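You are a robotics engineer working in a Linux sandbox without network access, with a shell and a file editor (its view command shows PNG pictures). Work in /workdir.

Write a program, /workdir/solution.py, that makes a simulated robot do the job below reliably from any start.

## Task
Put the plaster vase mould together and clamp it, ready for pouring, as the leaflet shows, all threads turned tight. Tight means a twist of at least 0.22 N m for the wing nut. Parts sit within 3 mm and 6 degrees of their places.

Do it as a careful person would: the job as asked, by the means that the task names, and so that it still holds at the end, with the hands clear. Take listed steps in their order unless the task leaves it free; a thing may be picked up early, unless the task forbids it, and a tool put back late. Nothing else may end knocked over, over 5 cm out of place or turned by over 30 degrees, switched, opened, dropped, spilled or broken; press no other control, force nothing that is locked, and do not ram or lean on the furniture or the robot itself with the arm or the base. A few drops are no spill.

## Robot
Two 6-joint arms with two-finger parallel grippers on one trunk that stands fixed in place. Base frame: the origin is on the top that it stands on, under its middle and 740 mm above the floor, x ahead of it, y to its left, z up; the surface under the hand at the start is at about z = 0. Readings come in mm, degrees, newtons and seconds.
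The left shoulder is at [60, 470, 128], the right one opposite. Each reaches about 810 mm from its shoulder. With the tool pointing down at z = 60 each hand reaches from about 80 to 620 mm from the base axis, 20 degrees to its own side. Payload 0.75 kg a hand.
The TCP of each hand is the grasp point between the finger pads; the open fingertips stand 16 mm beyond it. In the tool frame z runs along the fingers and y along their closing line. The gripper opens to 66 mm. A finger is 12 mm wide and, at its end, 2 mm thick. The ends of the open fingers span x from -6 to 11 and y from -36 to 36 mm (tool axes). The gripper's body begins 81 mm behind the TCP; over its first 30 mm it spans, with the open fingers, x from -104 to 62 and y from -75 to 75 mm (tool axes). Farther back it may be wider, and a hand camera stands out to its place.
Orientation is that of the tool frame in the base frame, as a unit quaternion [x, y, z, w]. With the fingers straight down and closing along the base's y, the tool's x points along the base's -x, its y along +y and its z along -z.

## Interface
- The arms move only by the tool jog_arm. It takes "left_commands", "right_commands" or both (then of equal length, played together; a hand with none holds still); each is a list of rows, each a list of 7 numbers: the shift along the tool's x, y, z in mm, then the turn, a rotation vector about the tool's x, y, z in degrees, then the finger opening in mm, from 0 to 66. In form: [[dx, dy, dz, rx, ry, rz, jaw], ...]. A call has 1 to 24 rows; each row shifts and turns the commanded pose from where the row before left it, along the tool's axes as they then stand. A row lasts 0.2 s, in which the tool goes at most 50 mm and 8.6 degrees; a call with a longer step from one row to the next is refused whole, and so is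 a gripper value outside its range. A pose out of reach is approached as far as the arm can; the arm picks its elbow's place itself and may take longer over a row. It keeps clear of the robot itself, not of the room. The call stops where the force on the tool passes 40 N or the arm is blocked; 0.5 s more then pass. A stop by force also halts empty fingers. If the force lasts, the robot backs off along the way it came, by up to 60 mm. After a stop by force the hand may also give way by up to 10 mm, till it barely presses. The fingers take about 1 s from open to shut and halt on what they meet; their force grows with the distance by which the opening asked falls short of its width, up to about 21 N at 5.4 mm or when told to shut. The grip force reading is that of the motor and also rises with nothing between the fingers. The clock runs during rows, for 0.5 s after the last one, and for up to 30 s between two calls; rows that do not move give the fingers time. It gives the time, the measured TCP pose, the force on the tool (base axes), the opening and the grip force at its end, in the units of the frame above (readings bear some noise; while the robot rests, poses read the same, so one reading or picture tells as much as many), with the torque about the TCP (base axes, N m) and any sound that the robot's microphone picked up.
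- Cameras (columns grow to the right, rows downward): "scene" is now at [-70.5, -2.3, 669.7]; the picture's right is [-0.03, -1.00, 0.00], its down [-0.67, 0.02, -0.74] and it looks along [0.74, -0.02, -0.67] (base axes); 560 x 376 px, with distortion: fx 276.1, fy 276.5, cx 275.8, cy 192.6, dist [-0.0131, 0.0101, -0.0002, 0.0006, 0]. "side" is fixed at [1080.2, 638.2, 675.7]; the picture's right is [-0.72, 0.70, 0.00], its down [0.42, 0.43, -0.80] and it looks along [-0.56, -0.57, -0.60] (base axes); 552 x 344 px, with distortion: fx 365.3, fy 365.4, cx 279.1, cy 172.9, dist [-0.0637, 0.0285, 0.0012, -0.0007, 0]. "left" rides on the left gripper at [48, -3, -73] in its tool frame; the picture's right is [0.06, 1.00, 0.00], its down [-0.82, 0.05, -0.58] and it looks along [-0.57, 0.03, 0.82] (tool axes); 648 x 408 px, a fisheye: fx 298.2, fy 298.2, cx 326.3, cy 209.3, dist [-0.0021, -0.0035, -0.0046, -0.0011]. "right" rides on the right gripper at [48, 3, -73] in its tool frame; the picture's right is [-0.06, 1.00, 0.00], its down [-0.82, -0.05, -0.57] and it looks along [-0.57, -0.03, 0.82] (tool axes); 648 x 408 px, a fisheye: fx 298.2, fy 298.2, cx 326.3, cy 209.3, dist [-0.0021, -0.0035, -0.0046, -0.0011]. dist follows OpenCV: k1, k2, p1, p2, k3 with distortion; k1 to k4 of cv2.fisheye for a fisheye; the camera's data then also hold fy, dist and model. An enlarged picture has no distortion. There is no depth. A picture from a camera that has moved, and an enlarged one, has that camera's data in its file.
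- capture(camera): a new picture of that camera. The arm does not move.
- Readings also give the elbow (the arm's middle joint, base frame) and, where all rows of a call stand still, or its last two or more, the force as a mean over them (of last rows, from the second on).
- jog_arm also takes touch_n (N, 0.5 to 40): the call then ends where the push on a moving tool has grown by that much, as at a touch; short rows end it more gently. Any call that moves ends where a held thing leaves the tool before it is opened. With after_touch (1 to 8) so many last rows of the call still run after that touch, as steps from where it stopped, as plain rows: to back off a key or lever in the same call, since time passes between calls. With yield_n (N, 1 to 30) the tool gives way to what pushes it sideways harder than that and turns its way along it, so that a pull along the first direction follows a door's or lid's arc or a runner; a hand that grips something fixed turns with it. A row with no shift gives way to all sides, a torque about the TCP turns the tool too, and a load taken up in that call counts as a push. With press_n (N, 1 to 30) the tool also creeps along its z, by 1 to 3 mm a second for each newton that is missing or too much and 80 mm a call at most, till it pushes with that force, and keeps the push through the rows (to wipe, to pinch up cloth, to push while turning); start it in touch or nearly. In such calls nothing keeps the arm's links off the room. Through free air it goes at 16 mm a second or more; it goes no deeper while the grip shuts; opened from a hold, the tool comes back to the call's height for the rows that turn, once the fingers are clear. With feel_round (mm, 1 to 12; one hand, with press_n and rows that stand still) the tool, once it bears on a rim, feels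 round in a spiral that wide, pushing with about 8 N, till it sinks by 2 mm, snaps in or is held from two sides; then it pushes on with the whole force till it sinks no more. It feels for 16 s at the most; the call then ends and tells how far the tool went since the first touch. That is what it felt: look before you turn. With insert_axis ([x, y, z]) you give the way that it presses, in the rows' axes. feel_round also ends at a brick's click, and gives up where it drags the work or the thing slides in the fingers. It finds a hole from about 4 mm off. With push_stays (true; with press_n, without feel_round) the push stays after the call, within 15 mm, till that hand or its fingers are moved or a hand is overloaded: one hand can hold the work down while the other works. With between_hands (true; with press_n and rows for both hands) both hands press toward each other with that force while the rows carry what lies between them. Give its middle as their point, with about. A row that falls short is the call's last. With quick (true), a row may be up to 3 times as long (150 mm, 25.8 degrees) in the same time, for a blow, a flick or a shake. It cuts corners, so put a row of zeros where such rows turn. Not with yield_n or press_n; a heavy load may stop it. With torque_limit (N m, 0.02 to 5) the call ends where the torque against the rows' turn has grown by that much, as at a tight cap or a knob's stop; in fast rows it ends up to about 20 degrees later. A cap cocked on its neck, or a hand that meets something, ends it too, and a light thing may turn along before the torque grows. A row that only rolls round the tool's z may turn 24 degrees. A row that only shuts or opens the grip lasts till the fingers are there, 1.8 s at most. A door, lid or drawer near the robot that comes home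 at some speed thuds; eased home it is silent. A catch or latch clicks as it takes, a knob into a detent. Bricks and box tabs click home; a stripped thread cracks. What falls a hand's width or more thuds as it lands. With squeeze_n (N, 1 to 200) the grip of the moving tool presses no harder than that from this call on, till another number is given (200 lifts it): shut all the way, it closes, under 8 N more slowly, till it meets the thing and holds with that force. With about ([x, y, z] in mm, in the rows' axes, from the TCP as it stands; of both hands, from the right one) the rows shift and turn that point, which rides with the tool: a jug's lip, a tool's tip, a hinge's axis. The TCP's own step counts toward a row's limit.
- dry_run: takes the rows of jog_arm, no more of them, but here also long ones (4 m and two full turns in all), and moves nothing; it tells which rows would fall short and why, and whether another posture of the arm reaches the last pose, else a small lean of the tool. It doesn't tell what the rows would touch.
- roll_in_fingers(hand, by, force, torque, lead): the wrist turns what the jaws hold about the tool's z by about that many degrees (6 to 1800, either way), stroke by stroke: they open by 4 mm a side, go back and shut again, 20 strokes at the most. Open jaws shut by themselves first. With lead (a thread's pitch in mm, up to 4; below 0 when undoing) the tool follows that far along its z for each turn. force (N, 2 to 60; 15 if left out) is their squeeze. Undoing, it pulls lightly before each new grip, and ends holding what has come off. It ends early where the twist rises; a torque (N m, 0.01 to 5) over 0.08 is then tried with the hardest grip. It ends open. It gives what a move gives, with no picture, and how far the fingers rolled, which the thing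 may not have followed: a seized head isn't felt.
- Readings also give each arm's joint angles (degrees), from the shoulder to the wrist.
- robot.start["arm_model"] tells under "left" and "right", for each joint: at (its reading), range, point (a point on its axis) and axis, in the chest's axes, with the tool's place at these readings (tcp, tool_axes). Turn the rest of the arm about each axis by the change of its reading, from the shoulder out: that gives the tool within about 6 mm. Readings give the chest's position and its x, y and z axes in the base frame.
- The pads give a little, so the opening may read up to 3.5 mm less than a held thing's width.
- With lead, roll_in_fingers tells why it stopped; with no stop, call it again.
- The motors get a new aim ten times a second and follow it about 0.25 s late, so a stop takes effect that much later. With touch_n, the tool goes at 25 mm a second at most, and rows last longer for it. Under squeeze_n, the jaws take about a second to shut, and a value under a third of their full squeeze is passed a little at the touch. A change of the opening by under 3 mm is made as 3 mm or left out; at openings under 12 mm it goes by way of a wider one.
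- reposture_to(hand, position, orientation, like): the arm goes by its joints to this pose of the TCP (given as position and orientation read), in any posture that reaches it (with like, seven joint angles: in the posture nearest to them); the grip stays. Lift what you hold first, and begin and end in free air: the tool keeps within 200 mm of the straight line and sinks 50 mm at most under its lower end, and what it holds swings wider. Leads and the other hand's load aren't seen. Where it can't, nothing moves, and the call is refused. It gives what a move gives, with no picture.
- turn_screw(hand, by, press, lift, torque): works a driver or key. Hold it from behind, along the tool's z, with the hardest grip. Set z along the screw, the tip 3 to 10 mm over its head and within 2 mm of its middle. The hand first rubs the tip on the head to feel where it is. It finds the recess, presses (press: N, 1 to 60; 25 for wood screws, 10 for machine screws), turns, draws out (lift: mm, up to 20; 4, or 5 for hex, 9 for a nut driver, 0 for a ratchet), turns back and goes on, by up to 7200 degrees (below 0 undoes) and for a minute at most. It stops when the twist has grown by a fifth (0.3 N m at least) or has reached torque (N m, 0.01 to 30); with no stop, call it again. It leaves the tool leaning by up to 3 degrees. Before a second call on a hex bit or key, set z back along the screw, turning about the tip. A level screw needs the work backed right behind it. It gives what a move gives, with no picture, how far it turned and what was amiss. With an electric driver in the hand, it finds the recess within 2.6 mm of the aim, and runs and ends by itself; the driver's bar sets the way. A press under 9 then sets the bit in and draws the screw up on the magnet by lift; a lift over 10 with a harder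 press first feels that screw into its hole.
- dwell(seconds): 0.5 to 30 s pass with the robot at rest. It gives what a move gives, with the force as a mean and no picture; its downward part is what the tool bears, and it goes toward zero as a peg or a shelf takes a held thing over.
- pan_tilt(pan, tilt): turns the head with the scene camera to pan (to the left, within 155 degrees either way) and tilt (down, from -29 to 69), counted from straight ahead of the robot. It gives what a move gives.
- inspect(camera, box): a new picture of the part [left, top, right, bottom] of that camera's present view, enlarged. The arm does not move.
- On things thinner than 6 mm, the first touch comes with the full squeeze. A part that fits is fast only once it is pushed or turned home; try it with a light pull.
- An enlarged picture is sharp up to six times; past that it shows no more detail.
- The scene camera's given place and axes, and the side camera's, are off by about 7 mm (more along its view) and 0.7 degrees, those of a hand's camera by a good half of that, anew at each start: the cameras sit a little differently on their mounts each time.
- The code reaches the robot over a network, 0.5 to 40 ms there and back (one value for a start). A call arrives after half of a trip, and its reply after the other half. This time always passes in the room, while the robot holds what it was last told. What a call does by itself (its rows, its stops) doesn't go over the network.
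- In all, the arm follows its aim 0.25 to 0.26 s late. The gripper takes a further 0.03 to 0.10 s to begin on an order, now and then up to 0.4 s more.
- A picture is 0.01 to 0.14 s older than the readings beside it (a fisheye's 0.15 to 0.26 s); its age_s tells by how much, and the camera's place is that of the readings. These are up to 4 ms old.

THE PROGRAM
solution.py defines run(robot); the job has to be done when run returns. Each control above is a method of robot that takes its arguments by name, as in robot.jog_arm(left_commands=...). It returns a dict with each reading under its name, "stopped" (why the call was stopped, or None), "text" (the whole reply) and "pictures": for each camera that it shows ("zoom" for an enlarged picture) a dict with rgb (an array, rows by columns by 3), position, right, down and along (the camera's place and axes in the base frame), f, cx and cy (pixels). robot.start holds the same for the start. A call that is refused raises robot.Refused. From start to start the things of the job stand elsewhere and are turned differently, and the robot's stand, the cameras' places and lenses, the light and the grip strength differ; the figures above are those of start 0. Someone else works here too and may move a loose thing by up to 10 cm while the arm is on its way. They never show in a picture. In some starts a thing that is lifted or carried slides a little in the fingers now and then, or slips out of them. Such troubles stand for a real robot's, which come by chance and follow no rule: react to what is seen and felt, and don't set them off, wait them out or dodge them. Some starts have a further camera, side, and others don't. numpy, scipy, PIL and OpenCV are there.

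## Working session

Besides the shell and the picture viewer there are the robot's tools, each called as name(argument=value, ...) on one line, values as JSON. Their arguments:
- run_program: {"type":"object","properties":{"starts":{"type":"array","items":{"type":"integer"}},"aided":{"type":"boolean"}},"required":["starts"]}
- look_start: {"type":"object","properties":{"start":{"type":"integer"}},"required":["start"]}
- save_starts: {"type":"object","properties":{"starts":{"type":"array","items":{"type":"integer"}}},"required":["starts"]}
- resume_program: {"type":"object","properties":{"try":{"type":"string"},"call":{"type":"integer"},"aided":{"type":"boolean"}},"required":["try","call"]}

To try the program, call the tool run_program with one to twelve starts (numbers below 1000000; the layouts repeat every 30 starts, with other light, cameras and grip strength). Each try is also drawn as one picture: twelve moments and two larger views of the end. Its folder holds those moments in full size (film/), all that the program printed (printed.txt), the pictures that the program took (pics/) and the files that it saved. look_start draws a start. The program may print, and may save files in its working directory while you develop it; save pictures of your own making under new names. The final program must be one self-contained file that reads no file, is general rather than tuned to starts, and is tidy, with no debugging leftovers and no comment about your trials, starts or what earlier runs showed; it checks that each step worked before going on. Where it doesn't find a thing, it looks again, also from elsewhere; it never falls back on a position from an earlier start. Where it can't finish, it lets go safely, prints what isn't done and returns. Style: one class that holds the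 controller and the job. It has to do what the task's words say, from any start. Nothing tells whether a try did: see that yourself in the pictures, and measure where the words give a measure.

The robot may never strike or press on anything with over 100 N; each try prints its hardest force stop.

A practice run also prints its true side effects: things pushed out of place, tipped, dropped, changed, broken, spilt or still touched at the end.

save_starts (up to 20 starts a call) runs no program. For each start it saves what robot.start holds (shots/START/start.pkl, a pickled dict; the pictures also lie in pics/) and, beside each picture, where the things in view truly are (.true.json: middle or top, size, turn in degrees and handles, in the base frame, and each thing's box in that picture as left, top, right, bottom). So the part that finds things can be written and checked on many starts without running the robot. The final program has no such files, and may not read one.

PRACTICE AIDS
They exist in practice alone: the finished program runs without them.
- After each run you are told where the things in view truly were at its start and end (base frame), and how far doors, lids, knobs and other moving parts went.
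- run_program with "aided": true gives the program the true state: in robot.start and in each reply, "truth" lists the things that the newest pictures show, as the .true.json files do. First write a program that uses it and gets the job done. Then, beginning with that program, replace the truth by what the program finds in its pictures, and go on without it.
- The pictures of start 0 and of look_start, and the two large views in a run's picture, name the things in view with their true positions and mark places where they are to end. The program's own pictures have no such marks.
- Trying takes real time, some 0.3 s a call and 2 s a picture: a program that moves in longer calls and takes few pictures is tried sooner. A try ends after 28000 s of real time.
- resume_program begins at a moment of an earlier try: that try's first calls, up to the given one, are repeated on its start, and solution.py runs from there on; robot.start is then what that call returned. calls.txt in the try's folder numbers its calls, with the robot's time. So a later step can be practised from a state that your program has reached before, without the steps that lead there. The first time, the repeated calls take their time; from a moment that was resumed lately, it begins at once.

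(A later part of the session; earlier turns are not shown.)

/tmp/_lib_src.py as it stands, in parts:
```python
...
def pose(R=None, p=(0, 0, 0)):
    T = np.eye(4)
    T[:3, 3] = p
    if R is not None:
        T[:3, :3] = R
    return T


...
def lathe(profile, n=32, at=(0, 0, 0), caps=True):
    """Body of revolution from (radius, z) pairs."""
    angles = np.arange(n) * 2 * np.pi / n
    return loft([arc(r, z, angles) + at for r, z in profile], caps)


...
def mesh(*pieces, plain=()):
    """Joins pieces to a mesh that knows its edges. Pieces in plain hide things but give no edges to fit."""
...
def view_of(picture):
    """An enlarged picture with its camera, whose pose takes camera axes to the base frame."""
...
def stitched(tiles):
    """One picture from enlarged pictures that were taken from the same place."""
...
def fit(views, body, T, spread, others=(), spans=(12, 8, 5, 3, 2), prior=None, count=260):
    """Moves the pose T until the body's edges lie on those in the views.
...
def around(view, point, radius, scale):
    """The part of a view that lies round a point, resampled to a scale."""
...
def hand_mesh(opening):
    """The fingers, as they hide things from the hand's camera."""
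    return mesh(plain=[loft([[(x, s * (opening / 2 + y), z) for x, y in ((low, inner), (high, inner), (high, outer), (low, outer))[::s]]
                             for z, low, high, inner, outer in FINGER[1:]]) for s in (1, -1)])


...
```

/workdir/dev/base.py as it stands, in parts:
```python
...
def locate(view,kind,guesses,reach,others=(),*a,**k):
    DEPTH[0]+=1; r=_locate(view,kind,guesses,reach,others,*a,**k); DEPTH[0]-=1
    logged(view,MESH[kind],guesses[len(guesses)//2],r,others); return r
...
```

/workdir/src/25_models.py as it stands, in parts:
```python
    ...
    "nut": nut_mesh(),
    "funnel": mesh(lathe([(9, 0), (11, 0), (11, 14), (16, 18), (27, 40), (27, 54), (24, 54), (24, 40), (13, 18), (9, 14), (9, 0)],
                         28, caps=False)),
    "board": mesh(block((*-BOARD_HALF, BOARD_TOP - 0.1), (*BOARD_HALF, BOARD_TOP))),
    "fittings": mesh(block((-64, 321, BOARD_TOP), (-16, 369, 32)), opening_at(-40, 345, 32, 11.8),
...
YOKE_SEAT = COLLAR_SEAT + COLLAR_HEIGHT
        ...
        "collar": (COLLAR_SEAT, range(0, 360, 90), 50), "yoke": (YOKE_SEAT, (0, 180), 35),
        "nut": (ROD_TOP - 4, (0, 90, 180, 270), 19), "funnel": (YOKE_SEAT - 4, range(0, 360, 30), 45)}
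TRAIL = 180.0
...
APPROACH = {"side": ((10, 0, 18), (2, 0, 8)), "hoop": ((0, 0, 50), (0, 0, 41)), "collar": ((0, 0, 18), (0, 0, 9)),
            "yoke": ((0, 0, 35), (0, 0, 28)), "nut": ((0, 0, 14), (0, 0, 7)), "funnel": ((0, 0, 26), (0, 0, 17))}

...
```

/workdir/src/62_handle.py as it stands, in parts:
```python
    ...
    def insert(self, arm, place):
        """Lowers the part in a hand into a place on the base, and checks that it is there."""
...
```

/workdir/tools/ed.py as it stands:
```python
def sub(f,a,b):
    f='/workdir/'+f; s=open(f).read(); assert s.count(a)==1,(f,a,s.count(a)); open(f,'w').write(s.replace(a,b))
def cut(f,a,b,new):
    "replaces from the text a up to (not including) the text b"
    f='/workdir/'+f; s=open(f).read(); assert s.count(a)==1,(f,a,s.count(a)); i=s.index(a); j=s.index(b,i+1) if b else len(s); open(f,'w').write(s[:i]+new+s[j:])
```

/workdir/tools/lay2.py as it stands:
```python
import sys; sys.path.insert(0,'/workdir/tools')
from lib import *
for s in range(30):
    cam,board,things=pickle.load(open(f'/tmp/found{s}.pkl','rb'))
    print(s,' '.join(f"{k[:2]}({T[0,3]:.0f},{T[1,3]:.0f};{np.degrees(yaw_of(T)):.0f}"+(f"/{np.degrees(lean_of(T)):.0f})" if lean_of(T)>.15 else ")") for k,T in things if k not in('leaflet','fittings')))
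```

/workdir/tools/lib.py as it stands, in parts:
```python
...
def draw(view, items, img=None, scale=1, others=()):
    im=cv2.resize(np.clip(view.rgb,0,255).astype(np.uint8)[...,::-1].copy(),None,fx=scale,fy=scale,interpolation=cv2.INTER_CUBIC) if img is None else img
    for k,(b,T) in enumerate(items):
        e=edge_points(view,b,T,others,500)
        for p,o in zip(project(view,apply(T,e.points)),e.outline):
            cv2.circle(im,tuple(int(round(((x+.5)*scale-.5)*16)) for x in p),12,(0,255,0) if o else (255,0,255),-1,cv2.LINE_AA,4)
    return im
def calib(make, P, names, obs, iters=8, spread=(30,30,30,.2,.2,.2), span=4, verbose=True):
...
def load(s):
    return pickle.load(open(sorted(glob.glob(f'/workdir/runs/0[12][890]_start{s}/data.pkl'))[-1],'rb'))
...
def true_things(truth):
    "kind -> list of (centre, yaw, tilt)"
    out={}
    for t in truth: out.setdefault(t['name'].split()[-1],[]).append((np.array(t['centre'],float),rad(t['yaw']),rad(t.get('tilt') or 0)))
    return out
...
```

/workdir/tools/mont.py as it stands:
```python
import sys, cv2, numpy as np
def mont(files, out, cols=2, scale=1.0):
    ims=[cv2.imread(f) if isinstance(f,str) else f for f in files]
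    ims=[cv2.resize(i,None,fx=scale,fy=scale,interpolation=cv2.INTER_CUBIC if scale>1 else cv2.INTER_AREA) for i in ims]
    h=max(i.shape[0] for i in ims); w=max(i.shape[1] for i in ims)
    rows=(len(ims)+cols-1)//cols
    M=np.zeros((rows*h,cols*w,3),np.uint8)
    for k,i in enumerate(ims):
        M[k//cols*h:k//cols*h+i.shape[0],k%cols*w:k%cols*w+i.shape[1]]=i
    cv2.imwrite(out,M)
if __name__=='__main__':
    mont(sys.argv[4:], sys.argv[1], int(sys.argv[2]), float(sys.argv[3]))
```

View /workdir/runs/040_start7/film.png

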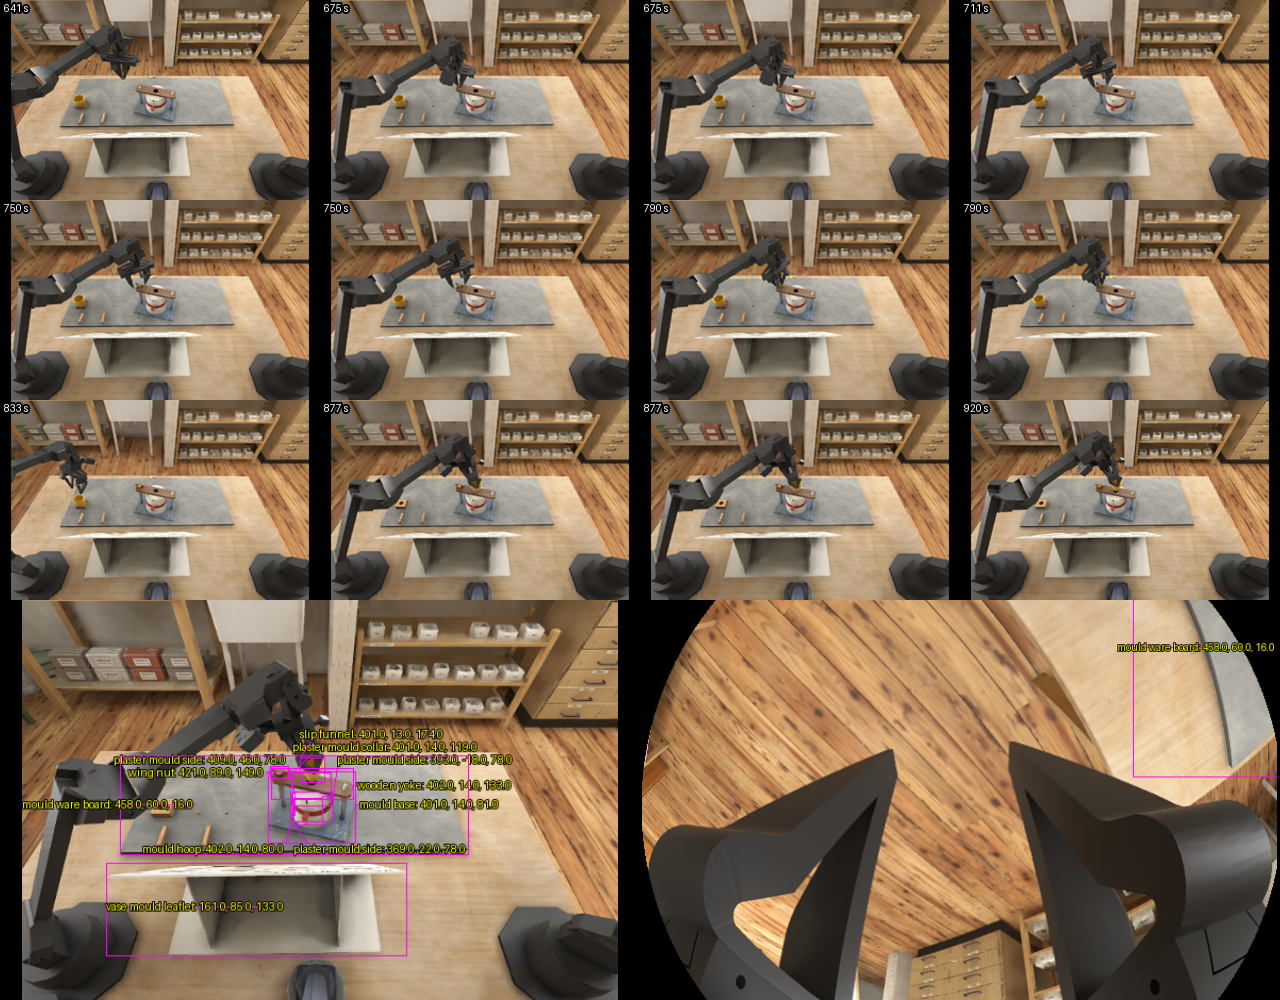

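```bash
cd /workdir && cat > /tmp/cf.py <<'EOF'
from lib import *
def make(P):
    return mesh(lathe([(P['b'],0),(11,0),(11,18),(P['c'],18.01),(27,P['h']),(27,54),(P['i'],54),(P['i'],P['h']),(P['b'],P['t']),(P['b'],0)],32,caps=False))
P=dict(b=7.,c=13.,h=40.,i=24.,t=18.)
obs=[]
for n in (8,9,10,11,13,16):
    d=pickle.load(open(f'runs/040_start7/v{n:03d}.pkl','rb')); v=view_of(d['pic']); v.pose=d['pose']
    nx=pickle.load(open(f'runs/040_start7/v{n+1:03d}.pkl','rb'))
    T=[T for k,T in nx['things'] if k=='funnel'][0]
    v.blockers=[(hand_mesh(d['opening']),d['tool'])]
    T=fit([v],make(P),T,(3,3,3,.05,.05,.05),spans=(12,8,5,3)).pose
    obs.append([v,T])
calib(make,P,['b','i'],obs,span=6); calib(make,P,['b','i'],obs)
ims=[cv2.resize(draw(v,[(make(P),T)]),(450,450)) for v,T in obs[:3]]
for s in (0,1,5):
    try: d=load(s)
    except Exception as e: print(e); continue
    print(d.keys() if hasattr(d,'keys') else type(d))
cv2.imwrite('view/a.png',np.hstack(ims))
EOF
PYTHONPATH=tools python3 /tmp/cf.py; cat dev/test_find.py | head -24
```

```text
import sys,time; sys.path.insert(0,'/workdir/tools')
from lib import *
def survey(v):
    v.grey=np.median(v.rgb[patch(v,(330,-280,11),(580,280,12))>0],0)
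    r=wide_fit(v,'board',[yawed(0,(455,y,0)) for y in range(-150,151,50)],(20,20,12,.02,.02,.03)); T=r.pose
    A=np.eye(6); A[:3,3:]=np.cross(np.eye(3),T[:3,3]-v.pose[:3,3]).T
    P=np.diag(np.array([7,7,7,.012,.012,.012])**2); H=A[2:5]
    d=offset(yawed(yaw_of(T),(*T[:2,3],0)),T)[2:5]
    x=P@H.T@np.linalg.solve(H@P@H.T+np.diag([.3,.0005,.0005])**2,d)
    C=nudged(v.pose,x); T=C@inv(v.pose)@T; v.pose=C; board=yawed(yaw_of(T),(*T[:2,3],0))
    l=wide_fit(v,'leaflet',[yawed(rad(a),(x,y,0)) for a in (-3,0,3) for x in range(140,201,10) for y in range(-180,181,60)],(10,20,.5,.002,.002,.03))
    things=[('leaflet',l.pose),('fittings',board)]
    for k,n in COUNT.items():
        things+=[(k,T) for T in search(v,k,n,board,[(MESH[a],b) for a,b in things if not (a=='fittings' and k in('yoke','funnel'))])]
    return board,things,r.score,l.score
if __name__=='__main__':
  out={}
  for s in map(int,sys.argv[1:]) if sys.argv[1:] else range(30):
    D=load(s); t0=time.time(); v=view_of(stitched(D['pics'])); tr=true_things(D['start'])
    board,things,sb,sl=survey(v); dt=time.time()-t0
    c,yw,_=tr['board'][0]; C=yawed(yw-np.pi/2,(*c[:2],0))@inv(board)
    Tb=[T for k,T in things if k=='base']
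    if Tb: 
        C=yawed(wrapped(tr['base'][0][1]-yaw_of(Tb[0]),np.pi))@inv(pose(None,Tb[0][:3,3]*[1,1,0])); C=shifted(C,tr['base'][0][0]*[1,1,0])Traceback (most recent call last):
  File "/tmp/cf.py", line 1, in <module>
    from lib import *
  File "/workdir/tools/lib.py", line 3, in <module>
    from mont import mont
  File "/workdir/tools/mont.py", line 1, in <module>
    import sys, cv2, numpy as np
ModuleNotFoundError: No module named 'cv2'
```

View /workdir/view/a.png

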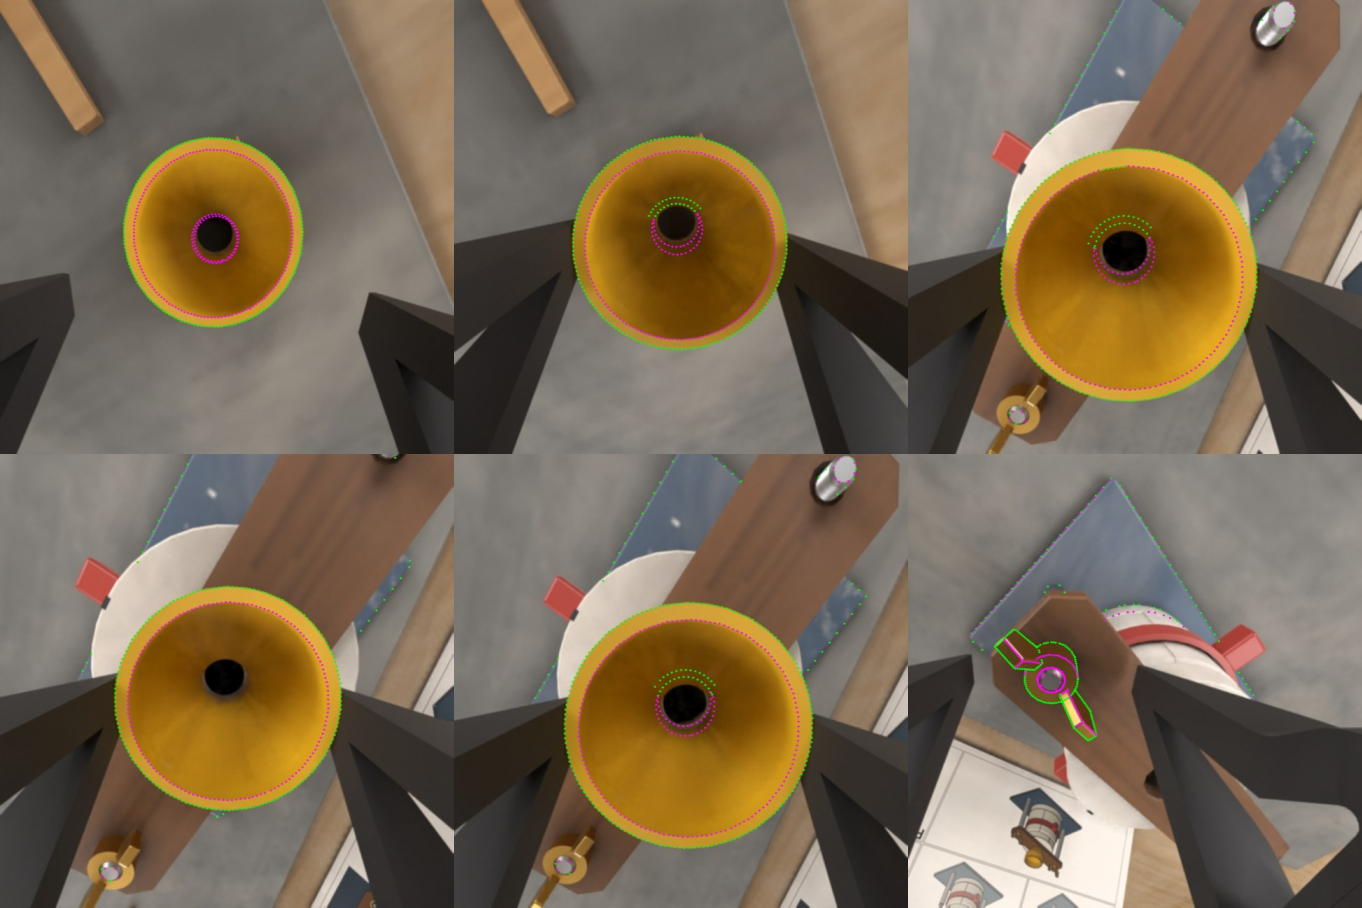

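```bash
cd /workdir && sed -i '1i import sys; sys.path.insert(0,"/workdir/tools")' /tmp/cf.py && python3 - <<'EOF'
s=open('/tmp/cf.py').read()
s=s[:s.index('for s in (0,1,5)')]+'''
obs=[]
ls=os.listdir('found'); print(ls[:5])
for s in (0,1,5,13,16):
    D=load(s); v=view_of(stitched(D['pics'])); c=true_things(D['start'])['funnel'][0][0]
    r=locate(v,'funnel',[pose(None,c-(0,0,27))],20,(),.03)
    v=around(v,r.pose[:3,3]+(0,0,27),45,3.2); obs.append([v,r.pose])
calib(make,P,['c','h'],obs,span=6,spread=(5,5,5,.01,.01,.01)); calib(make,P,['c','h'],obs,spread=(5,5,5,.01,.01,.01))
ims+=[cv2.resize(draw(v,[(make(P),T)],scale=2),(450,450)) for v,T in obs[:2]]+[cv2.resize(bgr(obs[0][0]),(450,450))]
cv2.imwrite('view/a.png',np.vstack([np.hstack(ims[:3]),np.hstack(ims[3:])]))
'''
open('/tmp/cf.py','w').write(s)
EOF
python3 /tmp/cf.py
```

```text
{'b': 7.32, 'i': 23.95} [0.67 0.71 0.66 0.67 0.66 0.65]
{'b': 7.35, 'i': 23.93} [0.68 0.71 0.67 0.68 0.67 0.65]
['found14.pkl', 'found4.pkl', 'found20.pkl', 'found3.pkl', 'found18.pkl']
{'c': 16.58, 'h': 39.4} [0.8  0.79 0.79 0.8  0.75]
{'c': 16.49, 'h': 39.43} [0.8  0.79 0.79 0.8  0.75]
```

View /workdir/view/a.png

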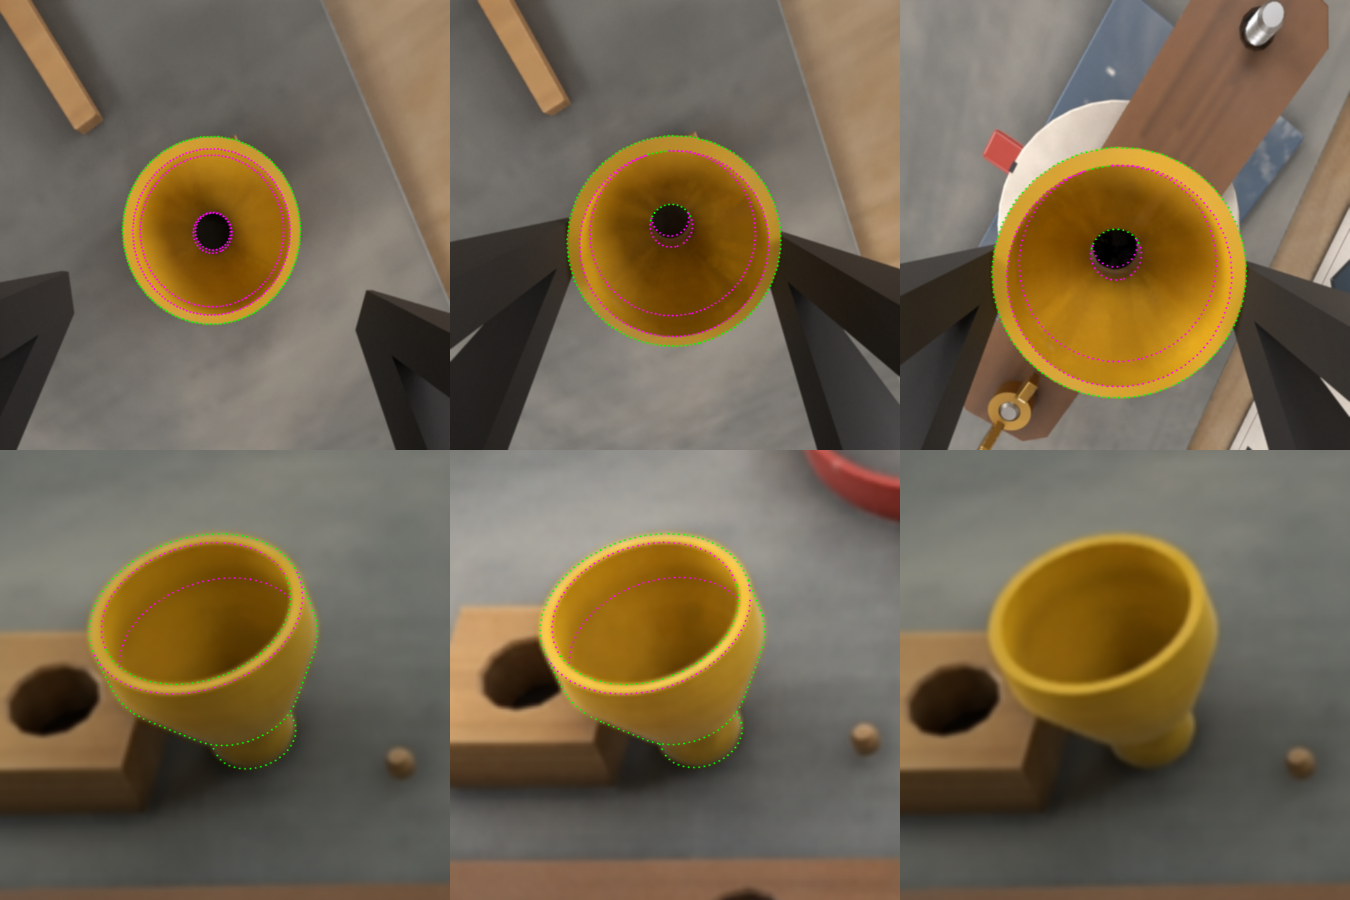

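```bash
cd /workdir && python3 - <<'EOF'
import sys; sys.path.insert(0,'tools')
from ed import *
cut('src/25_models.py','    "funnel": mesh(lathe(','    "board":','''    "funnel": mesh(lathe([(7.35, 0), (11, 0), (11, 18), (16.5, 18), (27, 39.4), (27, 54), (24, 54), (24, 44), (22.5, 37.5),
                          (9.5, 21), (7.35, 15), (7.35, 0)], 28, caps=False)),
''')
sub('src/25_models.py','"funnel": (YOKE_SEAT - 4, range(0, 360, 30), 45)','"funnel": (YOKE_SEAT - 8, range(0, 360, 30), 45)')
sub('src/25_models.py','"funnel": ((0, 0, 26), (0, 0, 17))','"funnel": ((0, 0, 30), (0, 0, 22))')
EOF
cat dev/test_plan.py tools/tp.sh; grep -l "dragged\|plan_drag" dev/*.py; cat dev/t7.py
```

```text
import sys,time,re; sys.path.insert(0,'/workdir/tools')
from lib import *
arms=[Record(hand=h,zeros=np.zeros(6),stand=np.eye(4)) for h in HANDS]
for s in map(int,sys.argv[1:]):
    cam,board,th=pickle.load(open(f'found/found{s}.pkl','rb')); t0=time.time()
    things=[Record(kind=k,pose=grounded(cam[:3,3],k,T,board) if k in COUNT else T) for k,T in [('board',board)]+th]
    base=[t for t in things if t.kind=='base'][0]; base.pose=yawed(yaw_of(base.pose),(*base.pose[:2,3],12))
    log=[]
    at=np.array([[*base.pose[:2,3],yaw_of(base.pose)]])
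    if rod_strain(arms,at)[0]>8:
        oth=[t for t in things if t.kind not in('board','base')]
        d=plan_drag(arms,base.pose,board,oth)
        log.append(f'DRAG {[(int(r),round(np.degrees(w)),l) for r,w,l in d.pulls]}->({d.at[0]:.0f},{d.at[1]:.0f},{np.degrees(d.at[2]):.0f}) m{d.merit:.0f} {[t.kind for t,h in zip(oth,d.hits) if h]} {time.time()-t0:.0f}s')
        for t,h in zip(oth,d.hits):
            if h and t.kind in COUNT:
                g=terrain([o for o in things if o is not t]); P=free_places(t.kind,board,terrain([o for o in things if o is not t]+[Record(kind='base',pose=yawed(a[2],(*a[:2],12))) for a in d.trail]))
                m=next_move(arms,t.kind,t.pose,Record(poses=P,costs=np.zeros(len(P)),lift=30,seats=False),g,board)
                log.append(f'clear {t.kind} {m and round(m.cost,1)}')
                if m: t.pose=m.target
        base.pose=yawed(d.at[2],(*d.at[:2],12))
    seated=[]
    for kind in ['side']*4+['hoop','collar','yoke','nut','nut','funnel']:
        goals=seats_for(kind,base.pose,seated); opts=[]
        for t in things:
            if t.kind==kind and not any(t is x for x in seated):
                g=terrain([o for o in things if o is not t]); m=next_move(arms,kind,t.pose,goals,g,board)
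                if m: opts.append((m.cost,t,m,g))
        if not opts: log.append(f'FAIL {kind}'); continue
        c,t,m,g=min(opts,key=lambda o:o[0]); msg=f'{kind[:2]}{c:.0f}:'
        for _ in range(5):
            msg+=m.arm.hand[0].upper()+f'{np.degrees(np.pi-lean_of(t.pose@m.grip.tool)):.0f}/{np.degrees(np.pi-lean_of(m.target@m.grip.tool)):.0f}'+('s' if kind=='side' and m.grip.width<15 else '')
            t.pose=m.target
            if m.last: break
            m=next_move(arms,kind,t.pose,goals,g,board)
        if kind=='nut': t.pose=raised(t.pose,-15)
        seated.append(t); log.append(msg)
    print(s,f"{time.time()-t0:.0f}s"," ".join(l for l in log if "-v" in sys.argv[0] or not re.match(r"..\d:",l)),flush=True)
export OMP_NUM_THREADS=1 OPENBLAS_NUM_THREADS=1; python3 dev/test_plan.py $(seq 0 14) > /tmp/o1 2>&1 & python3 dev/test_plan.py $(seq 15 29) > /tmp/o2 2>&1; wait; cat /tmp/o1 /tmp/o2 | cut -c1-330
dev/test_plan.py
def seat(self,arm,target):
    thing, place = arm.load, inv(self.base.pose) @ target
    hover, entry = (place @ pose(None, shift) for shift in APPROACH[thing.kind])
    self.travel(arm, self.base.pose @ hover @ arm.grip.tool)
    base = self.check_over_mould(arm)
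    self.settle(arm, base @ entry @ arm.grip.tool, 0.8, (3,0,10), 4)
    G=base@place@arm.grip.tool
    for z in (7,5,3,1,-1,-3,-5,-8,-11,-14,-18,-22):
        self.glide(arm, raised(G,z), stride=3, free=False); self.call('dwell',seconds=.5); r=self.reply
        self.call('inspect',camera='right',box=[200,100,450,300])
        print(z,deg(offset(self.tool(arm),G)),'dq',np.degrees(arm.wanted-arm.q)*10,r['right_mean force'],r['right_opening'],true_of(self,'side',G[:3,3]))
    self.check_over_mould(arm)
    self.let_go(arm,arm.grip.opening)
MouldJob.seat=seat
def run(robot):
    job=begin(robot); job.fit_part('side')
```

```bash
cd /workdir && grep -l -i "rod\|drag" dev/t*.py; cat dev/t3.py | head -40; python3 tools/lay2.py 2>/dev/null | head -5; cat tools/lay.py
```

```text
dev/t1.py
dev/t11.py
dev/t12.py
dev/t14.py
dev/test_plan.py
import pickle
D=rad([.25,.8,.6,.22,.3,.35])
def run(robot):
    log=[]; cmd={}
    def play(Q):
        rows={h:[] for h in Q}
        for h in Q:
            for q in Q[h]:
                T=tool_at(h,q); d=inv(cmd[h])@T; rows[h].append([*map(float,d[:3,3]),*map(float,np.degrees(rotvec(d[:3,:3]))),66]); cmd[h]=T
        for i in range(0,len(rows[h]),24):
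            r=robot.jog_arm(**{h+'_commands':rows[h][i:i+24] for h in Q})
            if r['stopped']: print(r['stopped'])
        return r
    def go(q,dith=True):
        q0={h:joints_for(h,cmd[h]) for h in q}; n=int(max(np.abs(q[h]-q0[h]).max() for h in q)/.07)+2
        S=np.array([1,1,-1,1,1,1])
        r=play({h:[q0[h]+(q[h]-q0[h])*i/n for i in range(1,n+1)]+[q[h]+a*S*D for a in ([2,-1.8,1.6,-1.4,1.2,-1,.8,-.6,0] if dith else [0])] for h in q})
        for h in q: log.append((h,q[h],read_joints(r,h)))
    for h in HANDS:
        cmd[h]=raised(tool_at(h,read_joints(robot.start,h)),0)
        r=robot.reposture_to(hand=h,position=[float(x) for x in cmd[h][:3,3]],orientation=[float(x) for x in Rotation.from_matrix(cmd[h][:3,:3]).as_quat()])
        print(h,r['clock'],r['stopped'],offset(tool_at(h,read_joints(r,h)),cmd[h]).round(3))
    sg={'left':1,'right':-1}
    if robot.start['truth'] and [t for t in robot.start['truth'] if 'base' in t['name']][0]['centre'][0] in (413,541):
        for p,ro,ti in (((400,300,200),0,0),((400,300,200),90,0),((400,300,200),-90,0),((560,300,200),0,20),((650,200,200),0,45),((650,200,200),150,45),((420,470,200),0,45),((300,470,200),0,0),((300,470,200),0,-20),((500,470,250),0,70)):
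            go({h:joints_for(h,pointing(h,np.array(p)*[1,sg[h],1.],rad(ro),rad(ti))) for h in HANDS})
    go({h:joints_for(h,pointing(h,np.array([330,620*sg[h],230.]))) for h in HANDS},False)
    r=robot.pan_tilt(pan=0,tilt=52); print(r.keys(), list(r['pictures']))
    r=robot.capture(camera='scene'); print(r.keys()); pics=[r['pictures']['scene']]; truth=r['truth']
    v=view_of(pics[0]); px=project(v,np.array([[x,y,z] for x in (200,680) for y in (-570,560) for z in (0,90)])); lo,hi=px.min(0),px.max(0); print(lo,hi)
    h=int(hi[1]-lo[1]); n=int(np.ceil((hi[0]-lo[0])/(h-8)))
    for x in np.linspace(lo[0],hi[0]-h,n):
        r=robot.inspect(camera='scene',box=[int(x),int(lo[1]),int(x)+h,int(lo[1])+h]); pics.append(r['pictures']['zoom'])
    print(r.keys(),pics[-1]['rgb'].shape,pics[-1]['f'])
    pickle.dump(dict(log=log,pics=pics,truth=truth,start=robot.start['truth']),open('data.pkl','wb'))
0 ba(405,-23;11) fu(405,289;0) ho(575,171;107) yo(321,261;91) co(598,379;1) si(360,-305;-137) si(442,-215;72) si(328,-158;-70) si(568,-40;-31) nu(473,168;-58/91) nu(604,2;-175/92)
1 ba(426,-89;18) fu(410,277;-1) ho(538,221;97) yo(334,247;90) co(587,381;0) si(363,-274;129) si(601,-444;127) si(564,-314;91) si(496,-427;176) nu(319,49;-149/91) nu(491,412;-70/84)
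2 ba(418,-74;90) fu(401,208;-3) ho(521,127;90) yo(322,197;91) co(557,317;4) si(566,-158;-116) si(361,-374;15) si(557,-396;60) si(573,-473;81) nu(289,-21;19/88) nu(397,106;90)
3 ba(432,-23;91) fu(416,321;1) ho(579,182;139) yo(334,247;91) co(529,381;0) si(313,-229;55) si(410,-382;-98) si(351,-113;159) si(479,-189;-166) nu(408,232;90) nu(644,41;-62/79)
4 ba(425,-18;28) fu(413,365;-2) ho(461,221;170) yo(329,290;91) co(603,388;2) si(504,-409;68) si(582,-313;92) si(443,-314;179) si(648,-8;-163) nu(277,373;-67/123) nu(613,122;-86/91)
import json,glob,pickle
import numpy as np, cv2
for s in range(30):
    th={}
    st=pickle.load(open(f'shots/{s}/start.pkl','rb'))
    t=json.load(open(f'shots/{s}/pics/000_scene.true.json'))['things']
    print(s, list(st['pictures']), st['head pan, tilt'], st['pictures']['scene']['position'], st['left_position'], st['right_position'])
    print('   ', '; '.join(f"{x['name'].split()[-1]} {x['centre'][0]:.0f},{x['centre'][1]:.0f},{x['centre'][2]:.0f} y{x['yaw']:.0f}" + (f" t{x['tilt']}" if x['tilt'] else '') for x in t))
    if s<30: print('   ', sorted(set((x['name'].split()[-1],tuple(x['size'])) for x in t)))
```

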